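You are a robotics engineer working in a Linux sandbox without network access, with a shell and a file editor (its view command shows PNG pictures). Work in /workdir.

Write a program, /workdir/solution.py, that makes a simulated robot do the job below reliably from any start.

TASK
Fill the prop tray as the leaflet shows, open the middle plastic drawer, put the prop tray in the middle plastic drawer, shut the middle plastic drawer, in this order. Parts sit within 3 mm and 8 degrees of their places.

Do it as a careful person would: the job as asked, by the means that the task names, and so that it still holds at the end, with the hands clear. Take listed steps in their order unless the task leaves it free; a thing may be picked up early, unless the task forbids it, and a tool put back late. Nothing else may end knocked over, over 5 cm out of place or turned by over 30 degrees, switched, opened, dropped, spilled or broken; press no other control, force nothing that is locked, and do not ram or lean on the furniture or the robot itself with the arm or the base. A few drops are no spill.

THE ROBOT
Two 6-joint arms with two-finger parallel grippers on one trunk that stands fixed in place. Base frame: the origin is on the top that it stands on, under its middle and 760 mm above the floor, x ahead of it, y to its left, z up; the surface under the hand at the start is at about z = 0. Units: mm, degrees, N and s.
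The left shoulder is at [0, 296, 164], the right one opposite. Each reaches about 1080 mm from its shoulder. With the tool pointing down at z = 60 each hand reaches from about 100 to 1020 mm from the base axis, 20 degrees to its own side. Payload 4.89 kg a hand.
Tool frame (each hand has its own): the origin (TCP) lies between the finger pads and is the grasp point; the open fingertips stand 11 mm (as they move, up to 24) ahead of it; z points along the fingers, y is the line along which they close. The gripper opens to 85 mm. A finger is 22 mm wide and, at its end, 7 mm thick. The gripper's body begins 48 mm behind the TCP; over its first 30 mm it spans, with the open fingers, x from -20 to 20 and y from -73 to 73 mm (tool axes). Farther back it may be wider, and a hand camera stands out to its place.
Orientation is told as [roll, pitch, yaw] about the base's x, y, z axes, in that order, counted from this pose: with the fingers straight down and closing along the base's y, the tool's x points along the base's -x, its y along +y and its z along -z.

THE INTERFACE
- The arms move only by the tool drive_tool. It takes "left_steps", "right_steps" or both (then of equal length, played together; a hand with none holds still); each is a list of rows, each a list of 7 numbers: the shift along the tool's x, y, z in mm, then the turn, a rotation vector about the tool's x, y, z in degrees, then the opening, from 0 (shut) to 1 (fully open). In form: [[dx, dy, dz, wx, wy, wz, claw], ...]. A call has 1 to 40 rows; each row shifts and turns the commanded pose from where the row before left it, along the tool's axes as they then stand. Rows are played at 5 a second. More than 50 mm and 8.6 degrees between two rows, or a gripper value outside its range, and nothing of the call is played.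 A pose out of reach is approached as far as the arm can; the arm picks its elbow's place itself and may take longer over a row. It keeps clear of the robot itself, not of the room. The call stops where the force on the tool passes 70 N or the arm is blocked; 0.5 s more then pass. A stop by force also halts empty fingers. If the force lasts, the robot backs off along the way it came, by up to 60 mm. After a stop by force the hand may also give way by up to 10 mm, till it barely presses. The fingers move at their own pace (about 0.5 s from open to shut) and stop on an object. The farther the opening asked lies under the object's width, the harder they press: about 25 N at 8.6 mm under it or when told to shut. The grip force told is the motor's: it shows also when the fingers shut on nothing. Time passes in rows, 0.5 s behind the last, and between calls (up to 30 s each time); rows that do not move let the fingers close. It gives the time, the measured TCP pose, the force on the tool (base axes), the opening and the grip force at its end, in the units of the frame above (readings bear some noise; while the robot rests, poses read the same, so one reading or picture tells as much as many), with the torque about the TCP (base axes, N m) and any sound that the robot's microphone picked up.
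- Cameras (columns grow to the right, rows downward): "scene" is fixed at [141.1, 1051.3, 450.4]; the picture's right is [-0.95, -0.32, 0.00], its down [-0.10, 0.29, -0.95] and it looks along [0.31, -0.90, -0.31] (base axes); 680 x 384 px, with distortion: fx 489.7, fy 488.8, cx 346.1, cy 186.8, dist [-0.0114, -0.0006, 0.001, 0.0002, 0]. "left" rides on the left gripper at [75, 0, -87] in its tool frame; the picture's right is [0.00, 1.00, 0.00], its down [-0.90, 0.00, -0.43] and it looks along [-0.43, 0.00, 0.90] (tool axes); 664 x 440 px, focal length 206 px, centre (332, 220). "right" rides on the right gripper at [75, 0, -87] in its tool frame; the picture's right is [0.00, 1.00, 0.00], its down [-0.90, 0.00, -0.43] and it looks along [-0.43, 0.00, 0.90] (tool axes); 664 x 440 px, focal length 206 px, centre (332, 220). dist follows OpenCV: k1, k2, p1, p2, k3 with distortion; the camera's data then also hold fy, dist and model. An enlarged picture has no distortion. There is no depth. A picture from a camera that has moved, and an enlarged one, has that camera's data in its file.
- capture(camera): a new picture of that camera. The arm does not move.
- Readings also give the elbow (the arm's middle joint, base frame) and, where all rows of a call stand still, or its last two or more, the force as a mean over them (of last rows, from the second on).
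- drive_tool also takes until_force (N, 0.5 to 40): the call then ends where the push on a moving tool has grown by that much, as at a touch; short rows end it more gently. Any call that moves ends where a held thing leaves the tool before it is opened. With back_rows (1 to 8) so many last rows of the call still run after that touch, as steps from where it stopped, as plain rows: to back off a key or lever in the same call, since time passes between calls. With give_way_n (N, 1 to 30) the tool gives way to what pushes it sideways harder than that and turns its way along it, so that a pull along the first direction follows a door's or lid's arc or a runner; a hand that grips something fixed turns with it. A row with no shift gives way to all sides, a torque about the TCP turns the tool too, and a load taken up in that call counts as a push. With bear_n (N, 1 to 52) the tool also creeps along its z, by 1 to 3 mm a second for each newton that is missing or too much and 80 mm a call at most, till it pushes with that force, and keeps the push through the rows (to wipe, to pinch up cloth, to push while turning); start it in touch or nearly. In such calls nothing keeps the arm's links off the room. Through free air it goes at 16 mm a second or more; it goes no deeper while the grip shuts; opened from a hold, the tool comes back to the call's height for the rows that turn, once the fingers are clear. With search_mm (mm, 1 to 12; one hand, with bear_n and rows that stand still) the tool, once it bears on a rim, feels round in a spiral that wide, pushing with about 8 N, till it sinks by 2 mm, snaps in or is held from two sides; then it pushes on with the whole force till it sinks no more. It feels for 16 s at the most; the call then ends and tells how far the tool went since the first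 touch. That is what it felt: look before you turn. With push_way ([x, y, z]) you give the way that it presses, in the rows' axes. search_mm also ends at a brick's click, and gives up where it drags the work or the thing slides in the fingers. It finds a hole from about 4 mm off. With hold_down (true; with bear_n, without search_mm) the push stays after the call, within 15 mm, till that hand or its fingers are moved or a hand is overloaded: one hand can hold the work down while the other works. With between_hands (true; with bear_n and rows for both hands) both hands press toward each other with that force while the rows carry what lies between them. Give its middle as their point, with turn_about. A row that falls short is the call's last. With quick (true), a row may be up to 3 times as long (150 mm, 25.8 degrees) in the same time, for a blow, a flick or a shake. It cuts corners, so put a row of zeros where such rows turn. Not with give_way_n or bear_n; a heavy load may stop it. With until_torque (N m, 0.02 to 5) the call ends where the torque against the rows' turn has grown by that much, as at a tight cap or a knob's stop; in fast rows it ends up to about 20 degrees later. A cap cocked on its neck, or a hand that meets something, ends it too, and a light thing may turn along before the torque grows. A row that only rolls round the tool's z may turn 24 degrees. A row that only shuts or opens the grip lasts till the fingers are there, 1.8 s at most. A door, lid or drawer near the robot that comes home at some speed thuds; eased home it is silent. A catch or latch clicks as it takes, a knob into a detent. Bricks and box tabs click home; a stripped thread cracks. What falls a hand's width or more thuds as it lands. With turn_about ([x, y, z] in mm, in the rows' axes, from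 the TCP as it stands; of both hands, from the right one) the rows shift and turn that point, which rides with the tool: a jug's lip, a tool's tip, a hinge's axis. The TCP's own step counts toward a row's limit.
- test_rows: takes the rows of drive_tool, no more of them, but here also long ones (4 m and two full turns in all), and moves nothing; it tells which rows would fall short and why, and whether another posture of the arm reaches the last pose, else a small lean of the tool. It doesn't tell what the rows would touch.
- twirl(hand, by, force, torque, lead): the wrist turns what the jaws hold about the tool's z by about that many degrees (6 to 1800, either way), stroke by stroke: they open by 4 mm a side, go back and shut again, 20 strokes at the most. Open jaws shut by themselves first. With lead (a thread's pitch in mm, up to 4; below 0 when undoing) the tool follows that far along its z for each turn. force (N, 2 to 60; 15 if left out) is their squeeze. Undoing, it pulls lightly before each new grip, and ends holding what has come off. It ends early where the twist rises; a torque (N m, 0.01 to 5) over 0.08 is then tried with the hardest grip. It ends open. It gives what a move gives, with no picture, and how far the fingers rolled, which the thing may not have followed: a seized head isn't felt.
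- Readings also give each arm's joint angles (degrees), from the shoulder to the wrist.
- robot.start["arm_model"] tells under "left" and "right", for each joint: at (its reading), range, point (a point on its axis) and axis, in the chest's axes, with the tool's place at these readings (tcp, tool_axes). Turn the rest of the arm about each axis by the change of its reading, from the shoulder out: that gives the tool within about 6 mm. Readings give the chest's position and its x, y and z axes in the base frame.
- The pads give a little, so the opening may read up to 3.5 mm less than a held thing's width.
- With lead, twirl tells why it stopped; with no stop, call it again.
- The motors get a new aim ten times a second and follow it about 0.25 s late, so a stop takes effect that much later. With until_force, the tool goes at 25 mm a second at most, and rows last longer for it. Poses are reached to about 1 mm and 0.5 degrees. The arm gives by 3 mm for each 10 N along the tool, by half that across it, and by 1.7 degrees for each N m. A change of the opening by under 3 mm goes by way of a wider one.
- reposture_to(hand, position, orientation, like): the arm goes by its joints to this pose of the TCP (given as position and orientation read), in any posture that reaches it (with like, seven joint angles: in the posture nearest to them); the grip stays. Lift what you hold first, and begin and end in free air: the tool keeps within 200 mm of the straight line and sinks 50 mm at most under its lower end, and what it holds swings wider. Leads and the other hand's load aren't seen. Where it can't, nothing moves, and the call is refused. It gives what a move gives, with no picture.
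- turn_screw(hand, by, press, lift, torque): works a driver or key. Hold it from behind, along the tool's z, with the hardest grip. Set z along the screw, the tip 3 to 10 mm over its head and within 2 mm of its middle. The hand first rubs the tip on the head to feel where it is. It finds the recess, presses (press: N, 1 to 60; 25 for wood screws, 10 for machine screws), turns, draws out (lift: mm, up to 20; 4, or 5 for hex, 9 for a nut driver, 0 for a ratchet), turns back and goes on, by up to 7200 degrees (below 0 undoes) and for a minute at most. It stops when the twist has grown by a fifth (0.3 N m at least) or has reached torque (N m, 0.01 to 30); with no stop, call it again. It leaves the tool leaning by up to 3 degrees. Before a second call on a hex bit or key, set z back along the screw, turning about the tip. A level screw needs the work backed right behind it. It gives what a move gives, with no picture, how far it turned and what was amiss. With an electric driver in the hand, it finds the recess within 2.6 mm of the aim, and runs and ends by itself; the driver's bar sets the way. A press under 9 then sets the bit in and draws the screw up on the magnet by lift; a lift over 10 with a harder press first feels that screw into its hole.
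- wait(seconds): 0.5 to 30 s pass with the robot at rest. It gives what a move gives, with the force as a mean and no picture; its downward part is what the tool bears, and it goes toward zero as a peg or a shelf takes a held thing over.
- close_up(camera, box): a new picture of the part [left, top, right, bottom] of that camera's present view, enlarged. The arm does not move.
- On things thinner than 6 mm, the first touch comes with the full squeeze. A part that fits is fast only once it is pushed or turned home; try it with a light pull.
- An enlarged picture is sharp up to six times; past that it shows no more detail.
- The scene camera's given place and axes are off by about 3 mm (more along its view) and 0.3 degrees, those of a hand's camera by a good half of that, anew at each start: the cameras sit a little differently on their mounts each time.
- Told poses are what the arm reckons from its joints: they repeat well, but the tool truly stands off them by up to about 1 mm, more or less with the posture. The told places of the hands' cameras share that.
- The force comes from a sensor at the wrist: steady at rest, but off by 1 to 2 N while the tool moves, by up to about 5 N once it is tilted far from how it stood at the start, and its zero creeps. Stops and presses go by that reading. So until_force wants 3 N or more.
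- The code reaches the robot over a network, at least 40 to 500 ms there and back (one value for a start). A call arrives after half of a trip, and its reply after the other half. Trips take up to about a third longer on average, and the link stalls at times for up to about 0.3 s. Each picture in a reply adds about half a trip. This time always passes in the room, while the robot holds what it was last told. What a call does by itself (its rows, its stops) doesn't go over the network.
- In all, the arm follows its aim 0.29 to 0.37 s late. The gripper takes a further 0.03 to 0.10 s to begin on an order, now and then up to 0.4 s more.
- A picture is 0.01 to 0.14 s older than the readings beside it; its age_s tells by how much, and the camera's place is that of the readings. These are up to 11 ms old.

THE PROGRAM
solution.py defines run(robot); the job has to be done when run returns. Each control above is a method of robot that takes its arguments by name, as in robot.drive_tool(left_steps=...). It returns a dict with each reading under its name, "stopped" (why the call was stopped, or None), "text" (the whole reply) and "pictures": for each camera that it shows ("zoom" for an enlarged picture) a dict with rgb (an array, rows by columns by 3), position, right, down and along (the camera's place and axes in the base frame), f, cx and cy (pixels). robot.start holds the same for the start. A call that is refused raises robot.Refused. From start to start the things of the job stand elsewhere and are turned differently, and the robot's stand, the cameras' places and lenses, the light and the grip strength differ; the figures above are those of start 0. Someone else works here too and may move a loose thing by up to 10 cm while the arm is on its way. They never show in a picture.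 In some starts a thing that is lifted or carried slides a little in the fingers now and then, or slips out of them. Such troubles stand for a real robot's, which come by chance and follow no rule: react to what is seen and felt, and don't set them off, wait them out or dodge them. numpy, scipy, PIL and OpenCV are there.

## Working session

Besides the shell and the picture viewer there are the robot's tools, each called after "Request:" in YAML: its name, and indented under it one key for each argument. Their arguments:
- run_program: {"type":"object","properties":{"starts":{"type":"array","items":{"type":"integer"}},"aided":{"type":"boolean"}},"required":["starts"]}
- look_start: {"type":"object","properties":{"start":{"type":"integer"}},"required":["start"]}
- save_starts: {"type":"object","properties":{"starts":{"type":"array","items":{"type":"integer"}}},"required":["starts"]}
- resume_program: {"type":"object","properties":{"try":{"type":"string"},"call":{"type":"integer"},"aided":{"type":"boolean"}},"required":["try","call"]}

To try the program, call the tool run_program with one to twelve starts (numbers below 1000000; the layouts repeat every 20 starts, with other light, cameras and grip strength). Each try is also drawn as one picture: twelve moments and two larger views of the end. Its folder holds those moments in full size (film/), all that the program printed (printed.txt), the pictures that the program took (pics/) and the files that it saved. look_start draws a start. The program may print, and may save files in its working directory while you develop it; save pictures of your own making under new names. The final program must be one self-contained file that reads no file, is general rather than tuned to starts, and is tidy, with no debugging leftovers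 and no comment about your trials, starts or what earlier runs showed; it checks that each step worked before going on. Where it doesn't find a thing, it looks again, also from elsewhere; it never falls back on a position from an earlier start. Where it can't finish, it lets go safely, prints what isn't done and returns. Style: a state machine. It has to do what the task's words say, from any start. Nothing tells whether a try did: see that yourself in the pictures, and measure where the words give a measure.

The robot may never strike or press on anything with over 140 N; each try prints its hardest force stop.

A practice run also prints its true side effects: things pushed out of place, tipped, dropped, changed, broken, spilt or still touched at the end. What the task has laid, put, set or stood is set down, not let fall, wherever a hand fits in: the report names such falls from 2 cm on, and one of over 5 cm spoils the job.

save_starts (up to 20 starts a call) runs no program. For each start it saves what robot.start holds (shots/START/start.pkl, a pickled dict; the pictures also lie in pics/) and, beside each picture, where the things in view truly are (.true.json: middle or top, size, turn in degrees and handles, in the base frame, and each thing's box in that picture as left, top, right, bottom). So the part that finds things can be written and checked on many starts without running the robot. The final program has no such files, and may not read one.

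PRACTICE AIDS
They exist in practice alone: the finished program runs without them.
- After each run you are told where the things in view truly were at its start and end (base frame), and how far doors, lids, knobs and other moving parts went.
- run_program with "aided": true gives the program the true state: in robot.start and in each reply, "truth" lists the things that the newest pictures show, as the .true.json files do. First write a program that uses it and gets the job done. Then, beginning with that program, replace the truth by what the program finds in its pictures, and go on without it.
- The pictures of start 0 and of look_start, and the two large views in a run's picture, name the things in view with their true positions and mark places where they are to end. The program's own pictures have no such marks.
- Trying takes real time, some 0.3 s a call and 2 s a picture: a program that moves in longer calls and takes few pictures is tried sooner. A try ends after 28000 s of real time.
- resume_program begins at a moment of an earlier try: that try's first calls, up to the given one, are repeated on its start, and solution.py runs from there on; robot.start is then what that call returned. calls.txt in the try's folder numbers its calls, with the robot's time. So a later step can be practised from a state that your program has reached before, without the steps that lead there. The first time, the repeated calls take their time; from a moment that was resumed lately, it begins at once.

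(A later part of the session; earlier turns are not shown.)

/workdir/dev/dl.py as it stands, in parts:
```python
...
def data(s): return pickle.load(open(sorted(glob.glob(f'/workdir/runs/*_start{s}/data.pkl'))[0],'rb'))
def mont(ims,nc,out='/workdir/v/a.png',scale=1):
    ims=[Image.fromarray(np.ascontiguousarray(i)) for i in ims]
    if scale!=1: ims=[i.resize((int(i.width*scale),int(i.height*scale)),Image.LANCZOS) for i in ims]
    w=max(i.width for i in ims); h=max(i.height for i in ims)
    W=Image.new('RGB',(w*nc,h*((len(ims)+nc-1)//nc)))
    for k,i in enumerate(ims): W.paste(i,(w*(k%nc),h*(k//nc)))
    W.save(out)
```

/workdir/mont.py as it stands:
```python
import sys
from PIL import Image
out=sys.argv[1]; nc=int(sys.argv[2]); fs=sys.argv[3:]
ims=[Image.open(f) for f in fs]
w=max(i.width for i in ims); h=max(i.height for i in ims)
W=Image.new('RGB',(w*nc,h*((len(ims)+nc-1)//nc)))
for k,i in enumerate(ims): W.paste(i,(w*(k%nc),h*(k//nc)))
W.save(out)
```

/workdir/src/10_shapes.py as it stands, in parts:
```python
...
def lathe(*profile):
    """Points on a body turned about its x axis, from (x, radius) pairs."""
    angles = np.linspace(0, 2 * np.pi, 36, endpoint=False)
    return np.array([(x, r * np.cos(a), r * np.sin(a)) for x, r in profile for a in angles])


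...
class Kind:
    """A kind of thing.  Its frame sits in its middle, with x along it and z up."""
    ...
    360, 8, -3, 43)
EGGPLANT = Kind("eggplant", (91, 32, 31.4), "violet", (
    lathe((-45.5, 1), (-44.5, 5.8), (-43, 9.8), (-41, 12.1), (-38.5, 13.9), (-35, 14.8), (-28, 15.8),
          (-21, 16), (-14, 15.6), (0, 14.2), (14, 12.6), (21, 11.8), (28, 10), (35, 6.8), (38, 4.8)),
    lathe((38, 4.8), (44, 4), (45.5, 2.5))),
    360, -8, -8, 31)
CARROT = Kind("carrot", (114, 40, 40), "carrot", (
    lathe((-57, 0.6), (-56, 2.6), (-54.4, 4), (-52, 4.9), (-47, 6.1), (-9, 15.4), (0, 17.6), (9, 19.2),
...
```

```bash
cd /workdir && cat src/20_vision.py && cat dev/vz.py dev/t10.py dev/dl.py
```

```text
# ---------------------------------------------------------------- pictures

MOUNT = shift(75, 0, -87.5) @ turn(y=-25.5) @ turn(z=90)  # a hand camera in its tool's frame
LENS_F, LENS_CENTRE = 206.0, np.array([332.0, 220.0])


def between(values, low, high):
    return (values > low) & (values < high)


class View:
    """A picture from a hand camera; `mount` is where that camera truly sits on the tool."""

    def __init__(self, picture, mount=MOUNT, gap=FULL_GAP):
        told = shift(*picture["position"])
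        told[:3, :3] = np.column_stack([picture["right"], picture["down"], picture["along"]])
        self.tool = told @ inverse(MOUNT)
        self.pose = self.tool @ mount
        self.f = picture["f"]
        self.centre = np.array([picture["cx"], picture["cy"]]) - 0.5
        self.rgb = cv2.GaussianBlur(np.asarray(picture["rgb"], np.float32) / 255, (0, 0), 0.8)
        self.shape = self.rgb.shape[:2]
        self.tint = self.rgb - 0.9 * self.rgb.mean(axis=2, keepdims=True)
        self.blueness = np.log(self.rgb[..., 2] + 0.08)
        self.open = ~self._gripper_mask(gap)
        self._paints = self._classify()

    def project(self, points):
        local = apply(inverse(self.pose), points)
        return self.centre + self.f * local[..., :2] / np.maximum(local[..., 2:], 1.0)

    def lift(self, pixels, z):
        """Where the rays of these pixels meet the level z."""
        slopes = (np.asarray(pixels, float) - self.centre) / self.f
        rays = slopes @ self.pose[:3, :2].T + self.pose[:3, 2]
        return self.pose[:3, 3] + rays * (z - self.pose[2, 3]) / np.minimum(rays[..., 2:], -1e-3)

    def sample(self, image, pixels):
        """Values of an image at an (n, m, 2) or (n, 2) array of pixels; zero outside it."""
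        grid = np.asarray(pixels, np.float32)
        if grid.ndim == 2:
            return ndimage.map_coordinates(np.asarray(image, np.float32), grid.T[::-1], order=1)
        return cv2.remap(np.asarray(image, np.float32), grid, None, cv2.INTER_LINEAR)

    def cover(self, hulls, pose=np.eye(4), grow=0):
        """The pixels that these convex pieces cover."""
        mask = np.zeros(self.shape, np.uint8)
        for hull in hulls:
            corners = np.clip(self.project(apply(pose, hull)), -2e4, 2e4)
            polygon = cv2.convexHull(np.round(corners).astype(np.int32))
            cv2.fillConvexPoly(mask, polygon, 1)
            if grow:
                cv2.polylines(mask, [polygon], True, 1, 2 * int(grow) + 1)
        return mask > 0

    def paint(self, name):
        return self._paints[name]

    def _gripper_mask(self, gap):
        tip, half = tip_reach(gap), gap / 2
        back = np.vstack([box((-8, 8), (half, half + 13), (tip - 14,)), box((-12, 12), (half, half + 17), (tip - 38,))])
        links = np.vstack([box((-20, 20), (half, half + 34), (tip - 39,)), box((-20, 20), (8, 75), (-70,))])
        pieces = [*finger_pads(gap), back, links, back * (1, -1, 1), links * (1, -1, 1),
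                  box((-20, 25), (-40, 40), (-54, -70))]
        return self.cover(pieces, self.tool, 2 + self.f / 150)

    def _classify(self):
        """Colour classes, judged against the table top nearby, since light and cameras differ."""
        hue, sat, val = cv2.split(cv2.cvtColor(self.rgb, cv2.COLOR_RGB2HSV))
        hue = wrap(hue - 140) + 140
        plain = between(hue, 28.5, 40) & between(sat, 0.5, 0.86) & (val > 0.25) & self.open
        d_hue, d_sat, d_val = (hue - self._local_mean(hue, plain, 33.5), sat - self._local_mean(sat, plain, 0.68),
                               val / self._local_mean(val, plain, 0.67))
        d_hue = np.where((val > 0.97) & (d_hue > 0), np.maximum(d_hue - 4, 0), d_hue)
        green = between(hue, 62, 175) & (sat > 0.3) & (val > 0.06)
        orange = between(d_hue, -20, -4.5) & (sat > 0.76) & (d_val > 0.4)
        return {
            "table": between(d_hue, -6.5, 6) & (d_sat > -0.2) & (d_val > 0.25) & ~orange,
            "green": green,
            "orange": orange,
            "carrot": orange | green,
            "red": between(hue, -18, 13) & (sat > 0.55) & (d_val > 0.25),
            "yellow": between(d_hue, 5, 28) & (sat > 0.8) & (d_val > 0.45),
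            "lid": between(d_hue, 2.5, 70) & between(sat, 0.25, 0.8) & (d_val > 1.06),
            "blue": between(hue, 195, 224) & (sat > 0.55) & (d_val > 0.12),
            "violet": between(hue, 226, 300) & (sat > 0.3) & (val > 0.04),
            "slate": (d_val < 0.92) & ((sat < 0.36) | (between(hue, 160, 226) & (sat < 0.55))),
            "wood": between(d_sat, -0.55, -0.16) & between(d_val, 0.6, 1.25) & between(hue, 10, 70),
            "white": (sat < 0.3) & (d_val > 0.62),
            "finger": sat * d_val < 0.42,
        }

    def _local_mean(self, channel, where, usual):
        def spread(image):
            return cv2.GaussianBlur(cv2.resize(image, (83, 55), interpolation=cv2.INTER_AREA), (0, 0), self.f / 50)
        weight = where.astype(np.float32)
        typical = np.median(channel[where]) if where.sum() > 500 else usual
        mean = (spread(channel * weight) + 0.02 * typical) / (spread(weight) + 0.02)
        return cv2.resize(mean.astype(np.float32), self.shape[::-1])


# ---------------------------------------------------------------- fitting outlines

@dataclass
class Fit:
    pose: np.ndarray
    support: float  # the share of the visible outline that lies on an edge in the pictures
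    seen: float     # the share of the outline that is visible


def outline(view, hulls, pose, spacing=2.0):
    """Points on the outline of convex pieces, with the outward normals in the picture."""
    polygons, found = [], []
    for hull in hulls:
        points = apply(pose, hull)
        pixels = view.project(points)
        order = cv2.convexHull(pixels.astype(np.float32), returnPoints=False).ravel()
        points, pixels = points[order], pixels[order]
        sides = np.roll(pixels, -1, axis=0) - pixels
        spans = np.linalg.norm(sides, axis=1) + 1e-9
        normals = sides[:, ::-1] * (1, -1) / spans[:, None]
        ends = np.cumsum(spans)
        step = max(spacing * view.f / length(points.mean(0) - view.pose[:3, 3]), 1.5, ends[-1] / 600)
        marks = np.arange(step / 2, ends[-1], step)
        side = np.searchsorted(ends, marks)
        share = 1 - (ends[side] - marks) / spans[side]
        found.append((points[side] + share[:, None] * (np.roll(points, -1, axis=0) - points)[side], normals[side]))
        polygons.append((normals, np.sum(normals * pixels, axis=1)))
    kept = []
    for index, (points, normals) in enumerate(found):
        beside = view.project(points) + 0.3 * normals
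        free = np.ones(len(points), bool)
        for walls, offsets in polygons[:index] + polygons[index + 1:]:
            free &= (beside @ walls.T - offsets).max(axis=1, initial=-1) > 0
        kept.append((points[free], normals[free]))
    return np.vstack([k[0] for k in kept]), np.vstack([k[1] for k in kept])


def peak_of(curves):
    """Where each row has its highest point, finer than a sample."""
    rows = np.arange(len(curves))
    best = 1 + np.argmax(curves[:, 1:-1], axis=1)
    before, at, after = (curves[rows, best + k] for k in (-1, 0, 1))
    return best + np.clip(0.5 * (after - before) / np.maximum(2 * at - before - after, 1e-9), -0.5, 0.5)


def find_edges(view, paint, pixels, normals, reach):
    """How far along each normal the paint ends, in pixels, and whether it does so within reach."""
    steps = np.arange(-np.ceil(reach) - 5, np.ceil(reach) + 5.1, 0.5)
    lines = pixels[:, None] + steps[:, None] * normals[:, None]
    rows = np.arange(len(pixels))
    nearness = np.clip(1 - 0.4 * (steps / reach) ** 2, 0, None) * (np.abs(steps) < reach + 1)
    if paint == "ridge":
        fall = -ndimage.gaussian_filter1d(view.sample(view.blueness, lines), 1.2, axis=1, order=1)
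        return steps[0] + peak_of(fall * nearness) / 2, (fall * nearness).max(axis=1) > 0.008
    fall = -ndimage.gaussian_filter1d(view.sample(view.paint(paint), lines), 4, axis=1, order=1, mode="nearest")
    rough = np.argmax(fall * nearness, axis=1)
    change = np.linalg.norm(ndimage.gaussian_filter1d(view.sample(view.tint, lines), 1.2, axis=1, order=1), axis=2)
    window = np.exp(-((steps - steps[rough][:, None]) / 3.5) ** 4)
    return steps[0] + peak_of(change * window) / 2, fall[rows, rough] > 0.05


ON_TABLE = (30, 30, 0, 0, 0, 30)  # how far a pose may be off: along, then about its own x, y and z


def fit_outline(views, hulls, paint, start, slack=ON_TABLE, reach=8.0, hidden=None, within=0.8):
    """Move a shape from its start pose until its outline lies on the edges in the views."""
    scale = np.array(slack, float) * (1, 1, 1, *np.radians([1, 1, 1]))
    usable = [view.open if hidden is None else view.open & ~view.cover(hidden, grow=4) for view in views]
    pose, total, support, seen = start, np.zeros(6), 0.0, 0.0
    for span in np.geomspace(reach, 1.5 * within, 5).repeat(2):
        slopes, misses, weights, good, visible, count = [], [], [], 0, 0, 0
        for view, mask in zip(views, usable):
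            points, normals = outline(view, hulls, pose)
            pixels = view.project(points)
            count += len(points)
            keep = np.minimum(view.sample(mask, pixels - 4 * normals), view.sample(mask, pixels + 4 * normals)) > 0.99
            if not keep.any():
                continue
            points, normals, pixels = points[keep], normals[keep], pixels[keep]
            local = apply(inverse(view.pose), points)
            grain = np.maximum(local[:, 2], 20) / view.f
            offsets, found = find_edges(view, paint, pixels, normals, max(span / np.median(grain), 2.5))
            found &= view.sample(mask, pixels + (offsets[:, None] + 2) * normals) > 0.99
            outward = np.column_stack([normals, -np.sum(normals * local[:, :2], axis=1) / (grain * view.f)])
            outward = outward @ view.pose[:3, :3].T @ pose[:3, :3]
            miss = offsets * grain
            slopes.append(np.hstack([outward, np.cross(apply(inverse(pose), points), outward)]) * scale)
            misses.append(miss)
            weights.append(found / (1 + (miss / np.maximum(span / 3, 0.7 * grain)) ** 2) ** 2 / (0.3 + grain ** 2))
            good += np.sum(found & (np.abs(miss) < np.maximum(within, 1.2 * grain)))
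            visible += len(points)
        if visible < 8:
            return Fit(pose, 0.0, 0.0)
        slopes, misses, weights = np.vstack(slopes), np.hstack(misses), np.hstack(weights)
        step = np.linalg.solve((slopes.T * weights) @ slopes + np.eye(6), (slopes.T * weights) @ misses - total)
        total += step
        pose = pose @ shift(*(step * scale)[:3]) @ turn(*np.degrees(step * scale)[3:])
        support, seen = good / visible, visible / count
    return Fit(pose, float(support), float(seen))


FINGER_BOX = [202, 190, 462, 362]  # the part of a hand camera's view that shows the open fingers


def fit_mount(picture):
    """Where a camera truly sits on its tool, from a picture of the open fingers."""
    view = View(picture)
    backs = [box((-8, 16), (side * 49, side * 70), (-2, -30)) for side in (-1, 1)]
    view.open = ~view.cover(backs, view.tool)
    view.open[int(view.project(apply(view.tool, (0, 0, -18)))[1]):] = False
    fit = fit_outline([view], finger_pads(FULL_GAP), "finger", view.tool, (3, 3, 3, 0, 0, 0.3), 5, within=0.3)
    return Fit(inverse(fit.pose) @ view.pose, fit.support, fit.seen)


import glob as _g
for _f in sorted(_g.glob('/workdir/src/*.py')): exec(compile(open(_f).read(),_f,'exec'))
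exec(open('/workdir/dev/dl.py').read())
np.set_printoptions(precision=2,suppress=True,linewidth=220)
def draw(view,items,img=None):
    img=(view.rgb*255).astype(np.uint8).copy() if img is None else img
    for hulls,pose in items:
        pts,_=outline(view,hulls,pose,1.0)
        for u,v in np.round(view.project(pts)).astype(int):
            if 0<=u<img.shape[1] and 0<=v<img.shape[0]: img[v,u]=(0,255,255)
    return img
def tpose(t,z=None): return flat(*t['centre'][:2],t['yaw'],t['centre'][2] if z is None else z)
def six(T): return np.r_[T[:3,3],rotation_of(T)]
STARTS=sorted({int(f.split('start')[1].split('/')[0]) for f in _g.glob('/workdir/runs/*_start*/data.pkl')})
def drawfit(view,hulls,paint,pose,reach=4,img=None,tol=1.2):
    img=(view.rgb*255).astype(np.uint8).copy() if img is None else img
    pts,n=outline(view,hulls,pose,1.5); px=view.project(pts); k=view.sample(view.open,px)>.99
    if not k.any(): return img
    o,ok=find_edges(view,paint,px[k],n[k],reach)
    for (u,v),a,b in zip(px[k],o,ok): cv2.circle(img,(int(round(u)),int(round(v))),1,(255,0,255) if not b else (0,255,0) if abs(a)<tol else (255,0,0) if a>0 else (0,128,255),-1)
    return img
def mounts(D): return {h:fit_mount(D[h+'_fing1']).pose for h in HANDS}
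KINDS={'carrot':CARROT,'eggplant':EGGPLANT,'lemon':LEMON,'pod':POD,'pepper':PEPPER,'bar':BAR}
exec(open('dev/vz.py').read())
import collections,time
R=collections.defaultdict(list); ims=collections.defaultdict(list); Z=[]; prof=collections.defaultdict(list)
for s in STARTS:
    D,T=data(s); M=mounts(D); t=[x for x in T if x['name']=='prop tray'][0]
    for h in HANDS:
        o=[]
        for k in range(3):
            w=View(D[f'{h}_tray{k}'],M[h]); g=fit_outline([w],TRAY.hulls,'slate',tpose(t,0),(30,30,5,0,0,30)); o.append(np.r_[g.pose[:3,3]-tpose(t,0)[:3,3],g.support])
        Z.append(np.r_[np.ravel(o),fit_mount(D[h+'_fing1']).support,fit_mount(D[h+'_fing0']).support,(fit_mount(D[h+'_fing0']).pose-M[h])[:3,3]])
    for k,p in D.items():
        h,n=k.split('_')
        if n not in KINDS: continue
        K=KINDS[n]; t0=time.time(); v=View(p,M[h]); t1=time.time(); P=tpose(p['truth'],K.size[2]/2)
        f=fit_outline([v],K.hulls,K.paint,P,(30,30,0,0,0,0 if n=='pod' else 30)); t2=time.time()
        R[n].append(np.r_[six(inverse(P)@f.pose)[[0,1,5]],f.support]); c=np.clip(v.project(P[:3,3]).astype(int),(160,160),(504,280))
        ims[n].append((f.support,drawfit(v,K.hulls,K.paint,f.pose,6,tol=2)[c[1]-160:c[1]+160,c[0]-160:c[0]+160]))
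        pts,nn=outline(v,K.hulls,f.pose,1); o,ok=find_edges(v,K.paint,v.project(pts),nn,6); L=apply(inverse(f.pose),pts)
        if f.support>.6: prof[n].append(np.c_[L[:,0],o*apply(inverse(v.pose),pts)[:,2]/v.f][ok])
print(t1-t0,t2-t1); print(np.mean(Z,0)); print(np.std(Z,0))
for n in R:
    a=np.array(R[n]); print(n,len(a),np.median(a,0),np.percentile(abs(a[:,:3]),90,axis=0),np.sort(a[:,3])[:4])
    q=np.vstack(prof[n]); L=KINDS[n].size[0]/2; e=np.linspace(-L-.1,L+.1,19)
    print('   ',[(round((a+b)/2),round(float(np.median(q[(q[:,0]>a)&(q[:,0]<=b),1])),1)) for a,b in zip(e,e[1:])])
mont([sorted(ims[n],key=lambda a:a[0])[i][1] for i in (0,2) for n in ims],6)
import pickle,glob,numpy as np
from PIL import Image
def data(s): return pickle.load(open(sorted(glob.glob(f'/workdir/runs/*_start{s}/data.pkl'))[0],'rb'))
def mont(ims,nc,out='/workdir/v/a.png',scale=1):
    ims=[Image.fromarray(np.ascontiguousarray(i)) for i in ims]
    if scale!=1: ims=[i.resize((int(i.width*scale),int(i.height*scale)),Image.LANCZOS) for i in ims]
    w=max(i.width for i in ims); h=max(i.height for i in ims)
    W=Image.new('RGB',(w*nc,h*((len(ims)+nc-1)//nc)))
    for k,i in enumerate(ims): W.paste(i,(w*(k%nc),h*(k//nc)))
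    W.save(out)
```

```bash
cd /workdir && cat dev/base0.py dev/kin0.py dev/e4.py
```

```text
import numpy as np, cv2, pickle
from scipy.spatial.transform import Rotation as Rot
from PIL import Image
R0=np.diag([-1.,1,-1])
def rmat(o): return Rot.from_euler('xyz',o,degrees=True).as_matrix()@R0
class Bot:
    def __init__(s,robot):
        s.r=robot; s.last=robot.start; s.claw={'left':1.,'right':1.}; s.n=0
    def pose(s,h): return np.array(s.last[h+'_position'],float), rmat(s.last[h+'_orientation'])
    def rows(s,p0,Ra,p1,Rb,claw,step=45,turn=8):
        rv=Rot.from_matrix(Ra.T@Rb).as_rotvec(degrees=True)
        n=int(max(1,np.ceil(np.linalg.norm(p1-p0)/step),np.ceil(np.linalg.norm(rv)/turn)))
        out=[];R=Ra
        for i in range(n):
            out.append([*map(float,R.T@(p1-p0)/n),*map(float,rv/n),claw]); R=R@Rot.from_rotvec(rv/n,degrees=True).as_matrix()
        return out
    def go(s,h,p,R=None,claw=None,step=45,turn=8,**kw):
        p0,Ra=s.pose(h)
        if R is None: R=Ra
        R=np.array(R,float)
        if R.shape==(3,): R=rmat(R)
        if claw is not None: s.claw[h]=claw
        rows=s.rows(p0,Ra,np.array(p,float),R,s.claw[h],step,turn)
        for i in range(0,len(rows),40):
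            s.last=s.r.drive_tool(**{h+'_steps':rows[i:i+40]},**kw)
            if s.last['stopped']: break
        s.say(h,p)
        return s.last
    def say(s,h,p=''):
        l=s.last
        print(l['time_s'],h,np.round(p,1) if len(p) else '',l[h+'_position'],l[h+'_orientation'],'F',l[h+'_contact_force'],'T',l[h+'_wrist_torque'],'gap',l[h+'_finger_gap'],l[h+'_grasp_force'],'J',l[h+'_joint angles'],l['stopped'])
    def keep(s,name,pic):
        Image.fromarray(pic['rgb']).save(name+'.png'); pickle.dump(pic,open(name+'.pkl','wb'))
    def cap(s,cam,name):
        r=s.r.capture(camera=cam); s.keep(name,r['pictures'][cam]); return r['pictures'][cam]
    def zoom(s,cam,box,name):
        r=s.r.close_up(camera=cam,box=[int(b) for b in box]); s.keep(name,r['pictures']['zoom']); return r['pictures']['zoom']
    CP=np.array([75.,0,-87]); CA=np.array([[0,1,0],[-.9022,0,-.4313],[-.4313,0,.9022]])
    def zat(s,h,P,k,name):
        p,R=s.pose(h); c=s.CA@(R.T@(np.array(P,float)-p)-s.CP); u=332+206*c[0]/c[2]; v=220+206*c[1]/c[2]
        w,hh=332/k,220/k
        u=np.clip(u,w,664-w); v=np.clip(v,hh,440-hh)
        return s.zoom(h,[u-w,v-hh,u+w,v+hh],name)
    def aim(s,h,P,dist,R,ang=5,**kw):
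        R=np.array(R,float)
        if R.shape==(3,): R=rmat(R)
        d=np.array([-np.sin(np.radians(ang)),0,np.cos(np.radians(ang))])
        return s.go(h,np.array(P,float)-R@(s.CP+dist*d),R,**kw)
def th(robot,name,i=0): return [t for t in robot.start['truth'] if t['name']==name][i]
def rz(a): return Rot.from_euler('z',a,degrees=True).as_matrix()
class Arm:
    """Geometry of one arm, worked out as a right arm (the left one is its mirror image)."""

    def __init__(self, model, chest):
        points = np.array(model["point"]) + chest
        across = np.array(model["axis"][1])
        self.mirror = np.array([1.0, -np.sign(points[0, 1]), 1.0])
        self.base = points[0] * self.mirror
        sideways = (points - points[0]) @ across
        planar = points - np.outer(sideways, across)
        self.shoulder_side, self.elbow_side, self.wrist_side = np.abs(sideways[[1, 3, 5]])
        self.upper = length(planar[3] - planar[1])
        self.fore = length(planar[4] - planar[3])
        to_tcp = np.array(model["tcp"]) + chest - points[5]
        self.wrist = abs(to_tcp @ model["axis"][5])
        self.tool = abs(to_tcp @ model["axis"][6])
        self.limits = np.delete(np.array(model["range"]), 2, axis=0)

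    def solve(self, pose):
        x, z = pose[:3, 0] * self.mirror, pose[:3, 2] * self.mirror
        hub = pose[:3, 3] * self.mirror - self.tool * z - self.base
        radius = np.hypot(hub[0], hub[1])
        if radius < self.wrist_side + 1: return None
        pan = np.arctan2(hub[1], hub[0]) - np.arcsin(self.wrist_side / radius)
        out = np.array([np.cos(pan), np.sin(pan), 0.0])
        side = np.array([-np.sin(pan), np.cos(pan), 0.0])
        link = unit(np.cross(z, side))
        wrist = hub - self.wrist * link
        r, h = wrist @ out, wrist[2]
        cosine = (r * r + h * h - self.upper ** 2 - self.fore ** 2) / (2 * self.upper * self.fore)
        if abs(cosine) > 1: return None
        bend = np.arccos(cosine)
        lean = np.arctan2(r, h) - np.arctan2(self.fore * np.sin(bend), self.upper + self.fore * cosine)
        pitch = lean + bend + np.arctan2(link[2], link @ out)
        roll = np.arctan2(np.cross(link, -x) @ z, link @ -x)
        return np.degrees([pan, lean, bend, pitch, np.arccos(z @ side), roll])
def run(robot):
    import sys
    b=Bot(robot)
    so=sys.stdout; sys.stdout=open('log.txt','w')
    D={}; truth={}
    def note(r):
        for t in r.get('truth',[]): truth[(t['name'],tuple(t.get('centre',t.get('top'))))]=t
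    note(robot.start)
    def keep(name,pic):
        D[name]=dict(pic,read={k:v for k,v in b.last.items() if k.startswith(('left_','right_'))})
    b.keep=keep
    def both(pl,ol,pr,orr):
        L=b.rows(*b.pose('left'),np.array(pl,float),rmat(ol),1); R=b.rows(*b.pose('right'),np.array(pr,float),rmat(orr),1)
        n=max(len(L),len(R))+1; z=[[0,0,0,0,0,0,1]]
        b.last=robot.drive_tool(left_steps=L+z*(n-len(L)),right_steps=R+z*(n-len(R))); b.say('left'); b.say('right')
    pl,_=b.pose('left'); pr,_=b.pose('right')
    both([*pl[:2],400],[0,0,0],[*pr[:2],400],[0,0,0])
    both([560,200,400],[0,0,0],[560,-230,400],[0,0,0])
    b.cap('left','left_s1'); b.cap('right','right_s1')
    both([340,240,400],[0,0,0],[340,-240,400],[0,0,0])
    b.cap('left','left_s0'); b.cap('right','right_s0')
    for h in ('left','right'): b.zoom(h,[202,190,462,362],h+'_fing0')
    T=lambda n:[t for (k,_),t in truth.items() if k==n]
    d=T('middle plastic drawer')[0]; H=np.array(d['handles'][0]); a=np.array(d['axis']); A=np.degrees(np.arctan2(-a[1],-a[0]))
    both([470,330,330],[0,-25,0],H+a*110+[0,0,150],[0,-30,A])
    b.zoom('left',[200,90,520,302],'left_leaf'); b.cap('right','right_cab'); b.zat('right',H-[0,0,90],1.8,'right_cabz')
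    both([400,420,300],[0,0,0],[450,-380,400],[0,0,0])
    t=T('prop tray')[0]; C=np.array(t['centre'])
    def things(h):
        k=0
        for n in ('toy carrot','toy eggplant','toy lemon','coffee pod','toy pepper','flat wooden bar'):
            for t in T(n):
                c=np.array(t['centre'])
                if (c[1]>60 and n!='flat wooden bar')!=(h=='left'): continue
                base=np.array([60,420 if h=='left' else -420])
                if np.linalg.norm(c[:2]-base)<270: continue
                near=(c-H)@a<170
                if near: b.go(h,[*(c+a*90)[:2],330],[0,0,A])
                else: b.go(h,[c[0]+40,c[1],360 if c[1]<-380 else 330 if h=='right' else 270],[0,0,0])
                b.zat(h,c,5,f'{h}_{n.split()[-1]}'); D[f'{h}_{n.split()[-1]}']['truth']=t
    def tray(h):
        s=1 if h=='left' else -1
        for k,(yaw,z) in enumerate(((s*45,200),(-s*45,120),(-s*135,200))):
            b.go(h,[*(C+rz(yaw)@[45 if z<150 else 20,0,0])[:2],z],[0,0,yaw]); b.go(h,*b.pose(h))
            b.zat(h,C,1.4 if z<150 else 2.0,f'{h}_tray{k}')
            if k==2: b.zoom(h,[202,190,462,362],h+'_fing1')
    things('left'); tray('left')
    c=np.array(T('long divider')[1]['centre'])
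    b.go('left',[c[0],c[1],200],[0,0,-90]); b.zat('left',c,3,'left_rack0')
    b.go('left',[c[0],c[1],90],[0,0,-90]); b.zat('left',c,2,'left_rack1')
    b.go('left',[400,420,350],[0,0,0])
    things('right'); b.go('right',[400,-150,330],[0,0,0]); tray('right')
    b.go('right',[230,-60,200],[0,-25,160]); b.cap('right','right_boom')
    pickle.dump((D,list(truth.values())),open('data.pkl','wb'))
    sys.stdout.close(); sys.stdout=so
```

```bash
cd /workdir && python3 - <<'E'
import re
s=open('src/10_shapes.py').read()
old=s[s.index('EGGPLANT = '):s.index('CARROT = ')]
new='''EGGPLANT = Kind("eggplant", (91, 32, 31.4), "violet", (
    lathe((-38, 4.8), (-35, 6.8), (-28, 10), (-21, 11.8), (-14, 12.6), (0, 14.2), (14, 15.6), (21, 16),
          (28, 15.8), (35, 14.8), (38.5, 13.9), (41, 12.1), (43, 9.8), (44.5, 5.8), (45.5, 1)),
    lathe((-45.5, 2.5), (-44, 4), (-38, 4.8))),
    360, 8, -8, 31)
'''
open('src/10_shapes.py','w').write(s.replace(old,new))
E
python3 dev/t10.py
```

```text
0.039372920989990234 0.026578903198242188
[ 0.14  0.2   0.03  1.    0.21  0.11 -0.    1.   -0.12  0.24  0.09  1.    0.83  0.68  0.09 -0.07 -0.08]
[0.69 0.9  0.55 0.   0.61 0.63 0.54 0.   0.5  0.62 0.53 0.   0.2  0.11 0.31 0.2  0.32]
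carrot 9 [ 0.8  -1.02  0.13  0.83] [1.64 1.57 1.78] [0.72 0.74 0.75 0.75]
    [(-54, -1.0), (-48, -0.7), (-41, -0.6), (-35, -0.6), (-29, -0.4), (-22, -0.4), (-16, -0.3), (-10, -0.1), (-3, -0.1), (3, -0.1), (10, 0.0), (16, -0.0), (22, -0.3), (29, -0.2), (35, -0.0), (41, 0.4), (48, 0.6), (54, -0.2)]
pod 10 [ 0.32 -0.41  0.    0.77] [1.09 1.2  0.  ] [0.59 0.67 0.7  0.74]
    [(-22, -0.4), (-19, -0.4), (-17, -0.4), (-14, -0.3), (-12, -0.3), (-9, -0.3), (-6, -0.3), (-4, -0.4), (-1, -0.3), (1, -0.4), (4, -0.4), (6, -0.4), (9, -0.5), (12, -0.6), (14, -0.6), (17, -0.5), (19, -0.6), (22, -0.4)]
eggplant 8 [-0.06 -0.11 -0.02  0.88] [1.02 0.88 0.7 ] [0.76 0.77 0.77 0.84]
    [(-43, -0.3), (-38, 0.3), (-33, 0.2), (-28, 0.1), (-23, -0.2), (-18, -0.6), (-13, -0.5), (-8, -0.5), (-3, -0.4), (3, -0.5), (8, -0.4), (13, -0.5), (18, -0.4), (23, -0.3), (28, -0.2), (33, -0.1), (38, -0.1), (43, -0.0)]
lemon 9 [-0.34 -0.04  0.12  1.  ] [0.87 0.87 0.96] [0.83 0.98 1.   1.  ]
    [(-33, -0.0), (-29, -0.3), (-25, -0.1), (-21, -0.2), (-18, -0.1), (-14, -0.2), (-10, -0.3), (-6, -0.2), (-2, -0.2), (2, -0.2), (6, -0.3), (10, -0.3), (14, -0.2), (18, -0.2), (21, -0.2), (25, -0.3), (29, -0.4), (33, -0.0)]
pepper 6 [-0.22 -0.21  1.32  0.81] [2.08 2.01 1.86] [0.72 0.79 0.79 0.82]
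    [(-48, -1.0), (-43, 0.1), (-37, 0.1), (-31, 0.1), (-26, 0.2), (-20, 0.2), (-14, 0.1), (-9, 0.1), (-3, 0.3), (3, 0.3), (9, 0.3), (14, 0.3), (20, 0.5), (26, 0.6), (31, 0.9), (37, 0.8), (43, -0.0), (48, nan)]
bar 6 [-0.65  0.62 -0.09  0.62] [2.12 3.88 0.41] [0.2  0.46 0.6  0.63]
    [(-29, -0.4), (-26, -0.4), (-22, -0.4), (-19, -0.4), (-16, -0.4), (-12, -0.4), (-9, -0.3), (-5, -0.3), (-2, -0.3), (2, -0.4), (5, -0.3), (9, -0.3), (12, -0.3), (16, -0.4), (19, -0.3), (22, -0.3), (26, -0.3), (29, -0.3)]
numpy/_core/fromnumeric.py:3860: RuntimeWarning: Mean of empty slice.
  return _methods._mean(a, axis=axis, dtype=dtype,
numpy/_core/_methods.py:144: RuntimeWarning: invalid value encountered in scalar divide
  ret = ret.dtype.type(ret / rcount)
```

View /workdir/v/a.png

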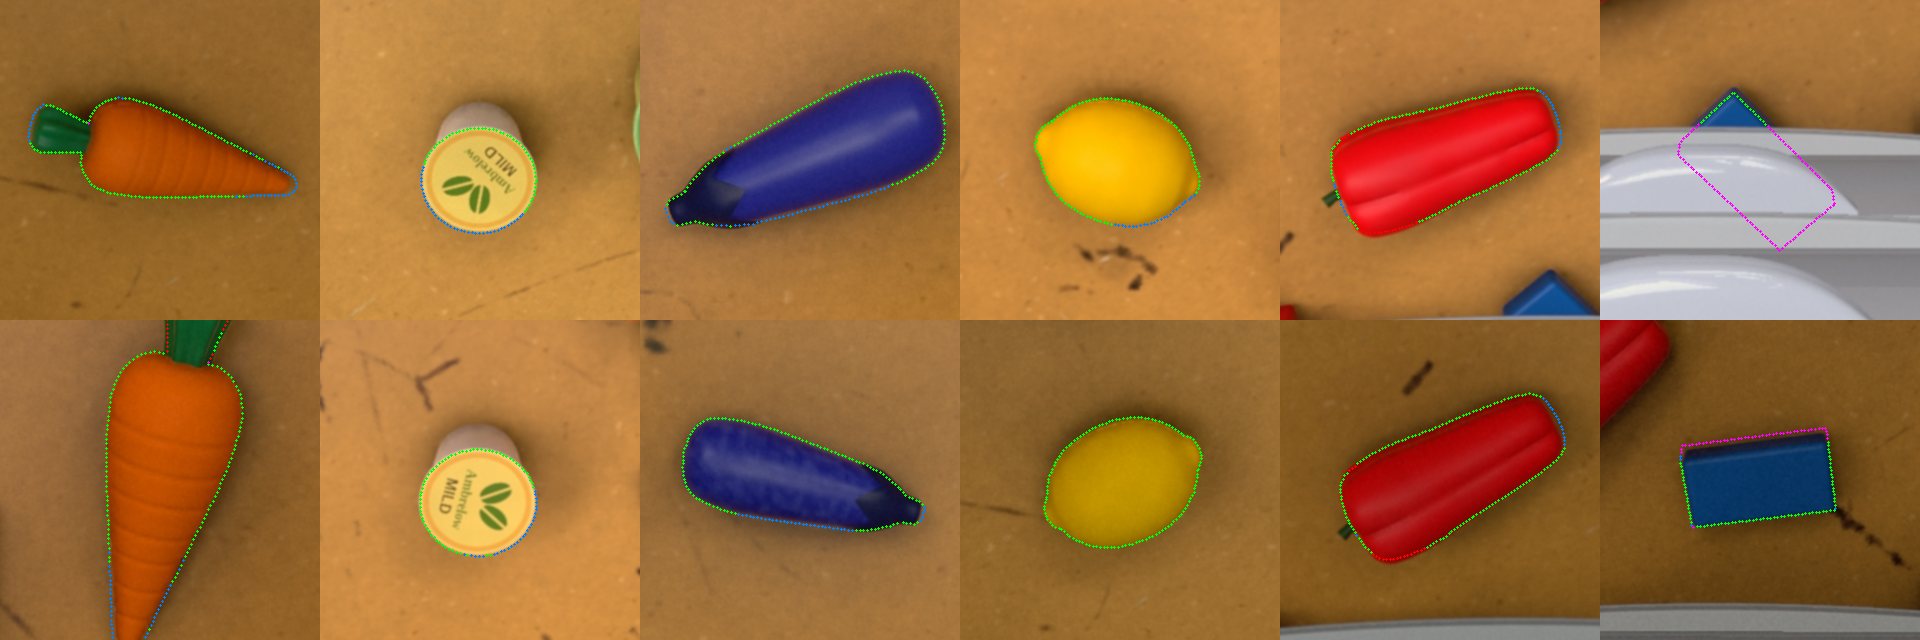

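```bash
cd /workdir && cat > dev/t11.py <<'E'
exec(open('dev/vz.py').read())
ims=[]
for s in (12,2,17):
    D,T=data(s)
    ims+=[D[k]['rgb'] for k in ('left_s1','right_s1','right_cab')]
mont(ims,3)
D,T=data(12)
for t in T: print(t)
E
python3 dev/t11.py
```

```text
{'name': 'prop tray', 'centre': [203.0, -91.0, 28.0], 'size': [212.0, 176.0, 56.0], 'yaw': -132.0, 'tilt': 0, 'foot_top_z': [0.0, 56.0], 'handles': [[188.0, -108.0, 45.0]]}
{'name': 'long divider', 'centre': [435.0, -10.0, 22.0], 'size': [123.0, 3.0, 20.0], 'yaw': -91.0, 'tilt': 0, 'foot_top_z': [12.0, 32.0]}
{'name': 'long divider', 'centre': [480.0, -11.0, 22.0], 'size': [123.0, 3.0, 20.0], 'yaw': -91.0, 'tilt': 0, 'foot_top_z': [12.0, 32.0]}
{'name': 'short divider', 'centre': [525.0, -11.0, 22.0], 'size': [77.0, 3.0, 20.0], 'yaw': -91.0, 'tilt': 0, 'foot_top_z': [12.0, 32.0]}
{'name': 'toy carrot', 'centre': [296.0, -373.0, 20.0], 'size': [114.0, 40.0, 40.0], 'yaw': -12.0, 'tilt': 0, 'foot_top_z': [0.0, 40.0]}
{'name': 'toy eggplant', 'centre': [214.0, -474.0, 16.0], 'size': [91.0, 32.0, 31.0], 'yaw': 57.0, 'tilt': 0, 'foot_top_z': [0.0, 31.0]}
{'name': 'toy pepper', 'centre': [537.0, -382.0, 22.0], 'size': [102.0, 45.0, 45.0], 'yaw': -110.0, 'tilt': 0, 'foot_top_z': [0.0, 45.0]}
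{'name': 'toy lemon', 'centre': [472.0, -570.0, 25.0], 'size': [70.0, 51.0, 51.0], 'yaw': 34.0, 'tilt': 0, 'foot_top_z': [0.0, 51.0]}
{'name': 'flat wooden bar', 'centre': [649.0, -392.0, 8.0], 'size': [62.0, 32.0, 15.0], 'yaw': 5.0, 'tilt': 0, 'foot_top_z': [0.0, 15.0]}
{'name': 'coffee pod', 'centre': [342.0, -480.0, 22.0], 'size': [46.0, 46.0, 44.0], 'yaw': -53.0, 'tilt': 0, 'foot_top_z': [0.0, 44.0]}
{'name': 'toy carrot', 'centre': [217.0, 200.0, 20.0], 'size': [114.0, 40.0, 40.0], 'yaw': -159.0, 'tilt': 0, 'foot_top_z': [0.0, 40.0]}
{'name': 'toy eggplant', 'centre': [425.0, 295.0, 16.0], 'size': [91.0, 32.0, 31.0], 'yaw': -176.0, 'tilt': 0, 'foot_top_z': [0.0, 31.0]}
{'name': 'toy lemon', 'centre': [295.0, 299.0, 25.0], 'size': [70.0, 51.0, 51.0], 'yaw': 64.0, 'tilt': 0, 'foot_top_z': [0.0, 51.0]}
{'name': 'coffee pod', 'centre': [418.0, 129.0, 22.0], 'size': [46.0, 46.0, 44.0], 'yaw': 89.0, 'tilt': 0, 'foot_top_z': [0.0, 44.0]}
{'name': 'middle plastic drawer', 'centre': [741.0, -487.0, 136.0], 'handles': [[608.0, -382.0, 183.0]], 'moves': 'slides', 'axis': [-0.78, 0.62, 0.0], 'now': 0.0, 'shut_open': [0.0, 210.0]}
{'name': 'middle plastic drawer inside', 'top': [704.0, -457.0, 122.0], 'size': [216.0, 184.0], 'yaw': -128.0}
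```

View /workdir/v/a.png

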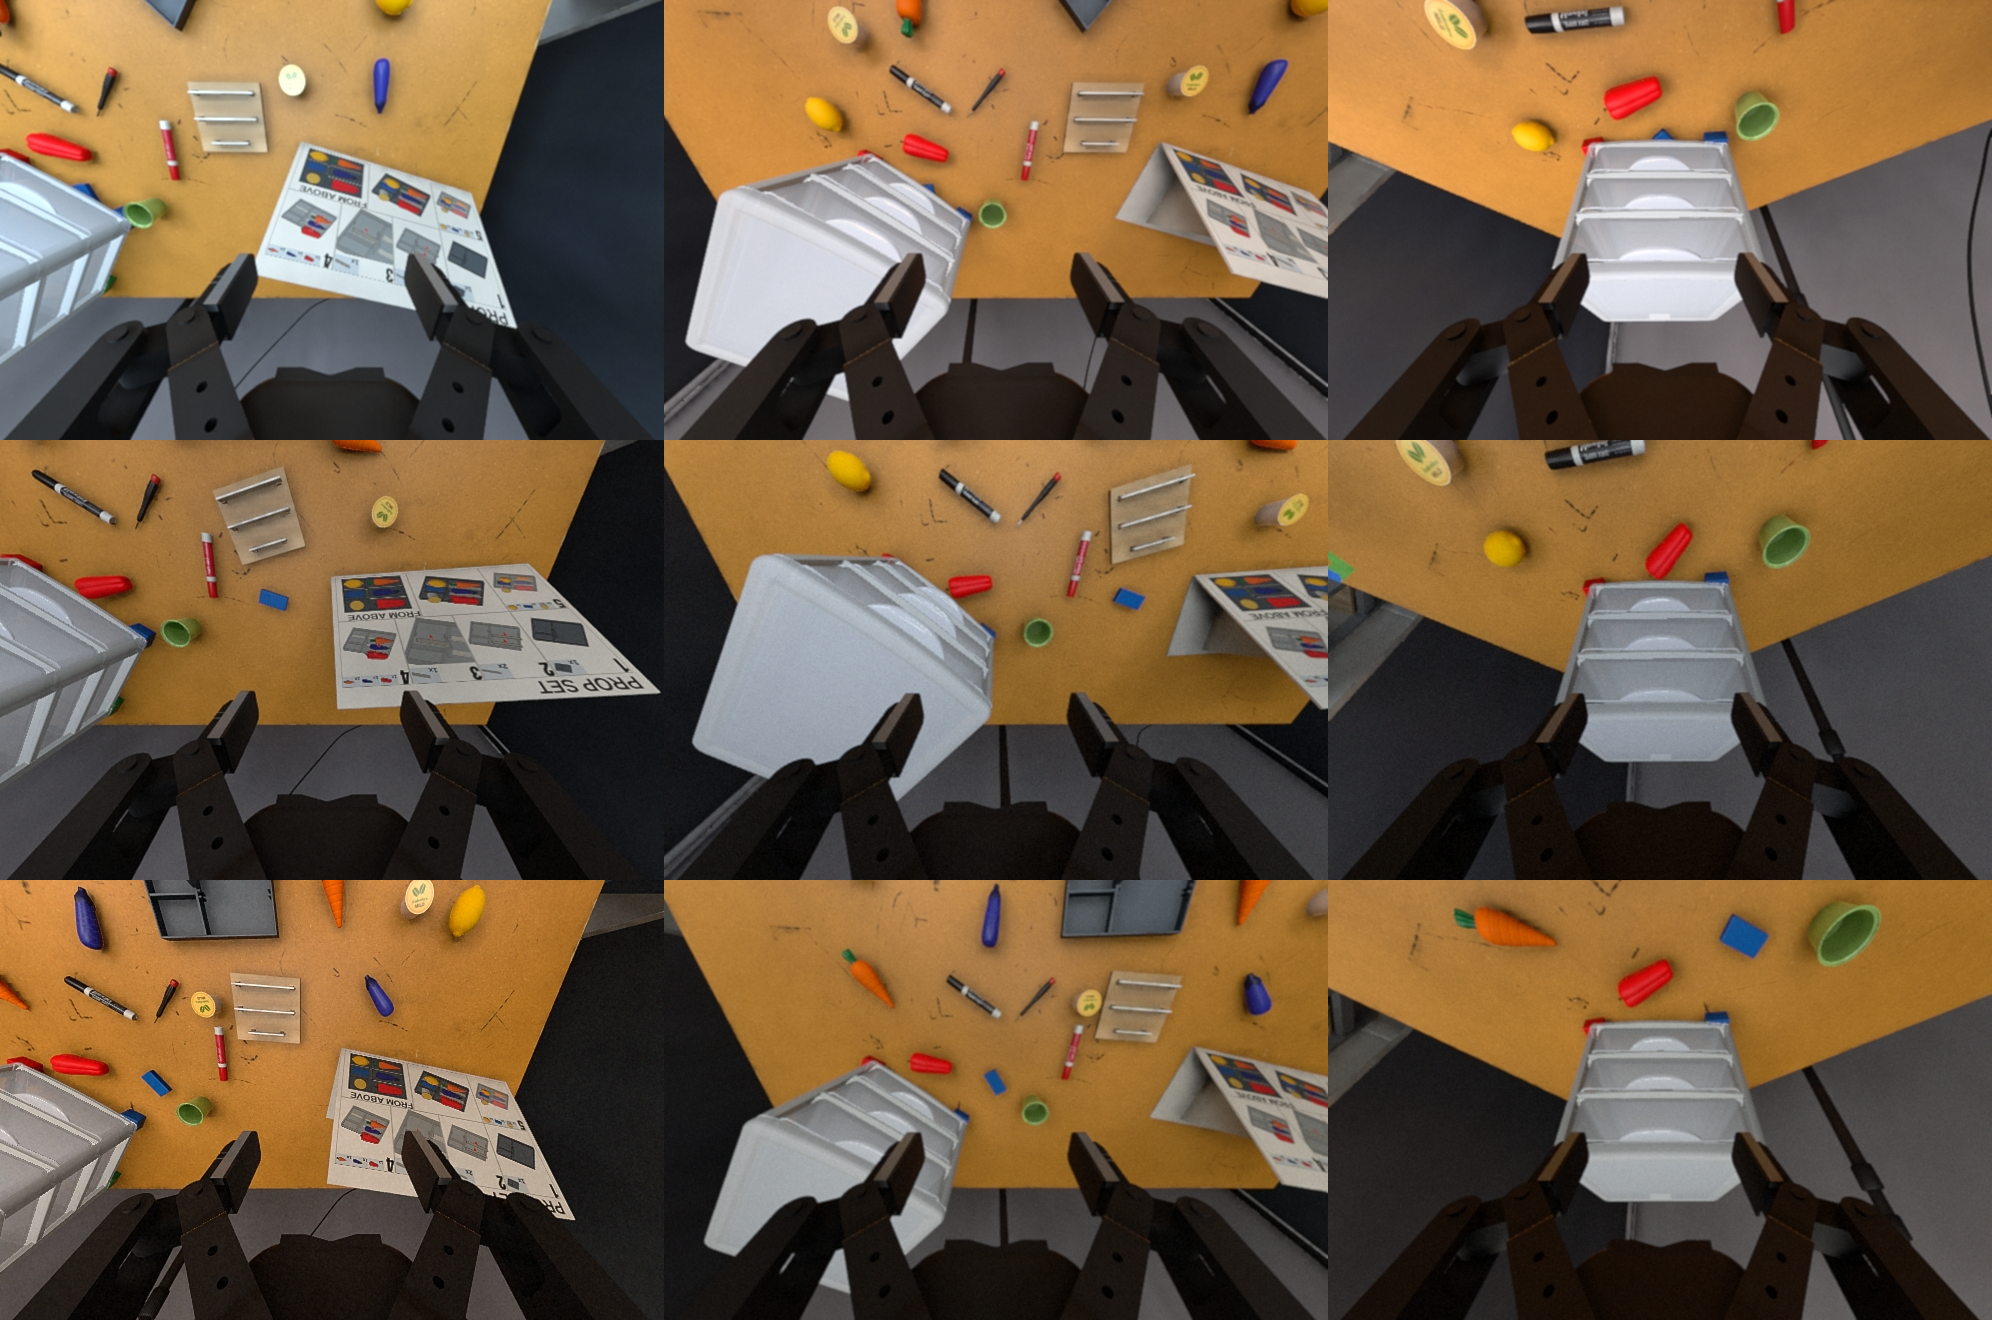

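View /workdir/start0/pics/000_scene.png

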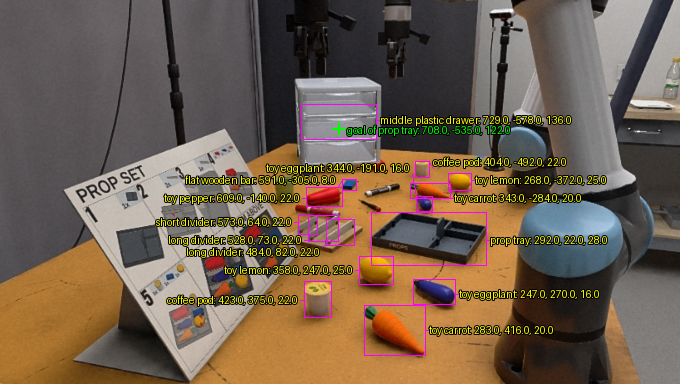

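```bash
cd /workdir && ls runs/00[234]_start8 && cat dev/e3.py && python3 mont.py v/a.png 3 runs/004_start8/D*.png
```

```text
runs/002_start8:
D0.pkl
D0.png
Ds.pkl
Ds.png
Dz.pkl
Dz.png
K0.pkl
K0.png
Kz.pkl
Kz.png
L0.pkl
L0.png
Lz0.pkl
Lz0.png
Lz1.pkl
Lz1.png
Lz2.pkl
Lz2.png
Lz3.pkl
Lz3.png
Lz4.pkl
Lz4.png
Lz5.pkl
Lz5.png
T0.pkl
T0.png
Tz.pkl
Tz.png
calls.txt
film
film.png
leaf_above.pkl
leaf_above.png
leaf_all.pkl
leaf_all.png
pics
printed.txt
solution.py

runs/003_start8:
D1.pkl
D1.png
D2.pkl
D2.png
D3.pkl
D3.png
D4.pkl
D4.png
D5.pkl
D5.png
Ds.pkl
Ds.png
L0.pkl
L0.png
L1.pkl
L1.png
L2.pkl
L2.png
T1.pkl
T1.png
T2.pkl
T2.png
T3.pkl
T3.png
T4.pkl
T4.png
T5.pkl
T5.png
T6.pkl
T6.png
calls.txt
film
film.png
pics
printed.txt
solution.py

runs/004_start8:
D1.pkl
D1.png
D2.pkl
D2.png
D3.pkl
D3.png
D4.pkl
D4.png
D5.pkl
D5.png
D6.pkl
D6.png
D7.pkl
D7.png
D8.pkl
D8.png
D9.pkl
D9.png
calls.txt
film
film.png
log.txt
pics
printed.txt
solution.py
def run(robot):
    b=Bot(robot)
    import sys,io
    so=sys.stdout; sys.stdout=open('log.txt','w')
    for st in ([0,0,0],[0,0,0],[0.3,0,0],[0.3,0,0],[0.3,0,0],[-0.3,0,0],[-0.3,0,0],[40,0,0],[0,0,0],[-40,0,0],[0,0,0],[0,40,0],[0,-40,0],[0,40,0],[0,-40,0]):
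        b.last=robot.drive_tool(left_steps=[st+[0,0,0,1]]); print(st,b.last['time_s'],b.last['left_position'],b.last['left_orientation'])
    d=th(robot,'middle plastic drawer'); H=np.array(d['handles'][0]); a=np.array(d['axis']); A=np.degrees(np.arctan2(-a[1],-a[0]))
    p0,Ra=b.pose('right')
    r=robot.test_rows(right_steps=b.rows(p0,Ra,H+a*150,rmat([0,-90,A]),1)); print({k:v for k,v in r.items() if k!='truth'})
    r=robot.test_rows(right_steps=[[0,0,10,0,0,0,1]]); print({k:v for k,v in r.items() if k!='truth'})
    b.go('right',[400,-520,350],[0,0,0])
    Rh=rmat([0,-70,A])@rz(90)
    b.go('left',H+a*200+[0,0,120],rmat([0,-45,A]))
    b.go('left',H+a*70+[0,0,0],Rh); b.cap('left','D1')
    b.go('left',H+a*70+[0,0,-40],Rh); b.zat('left',H,2,'D2')
    b.go('right',[480,-470,200],[0,-45,40]); b.zat('right',H,3,'D3')
    b.go('left',H+a*50+[0,0,12],Rh,claw=0.45)
    b.go('left',H+a*14+[0,0,4],Rh,step=5,until_force=4); b.zat('right',H,3,'D4')
    b.go('left',H+a*14+[0,0,4],Rh,claw=0); b.zat('right',H,3,'D5'); b.zat('left',H,3,'D6')
    for k in range(1,5):
        b.go('left',H+a*(14+k*52)+[0,0,4],Rh,step=8,until_force=20)
        print([t for t in robot.capture(camera='scene')['truth'] if 'drawer' in t['name'] or 'cab' in t['name']])
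    b.go('left',H+a*(14+220)+[0,0,4],Rh,step=2,until_force=8)
    b.zat('left',H+a*210,3,'D7')
    b.go('left',b.pose('left')[0],Rh,claw=0.5)
    b.go('left',H+a*(14+280)+[0,0,24],Rh)
    b.go('left',H+a*(14+280)+[0,0,150],rmat([0,-30,A]))
    b.go('left',H+a*50+[0,0,170],rmat([0,0,A]),claw=1); b.cap('left','D8'); b.zat('left',H+a*100-[0,0,30],2,'D9')
    sys.stdout.close(); sys.stdout=so
```

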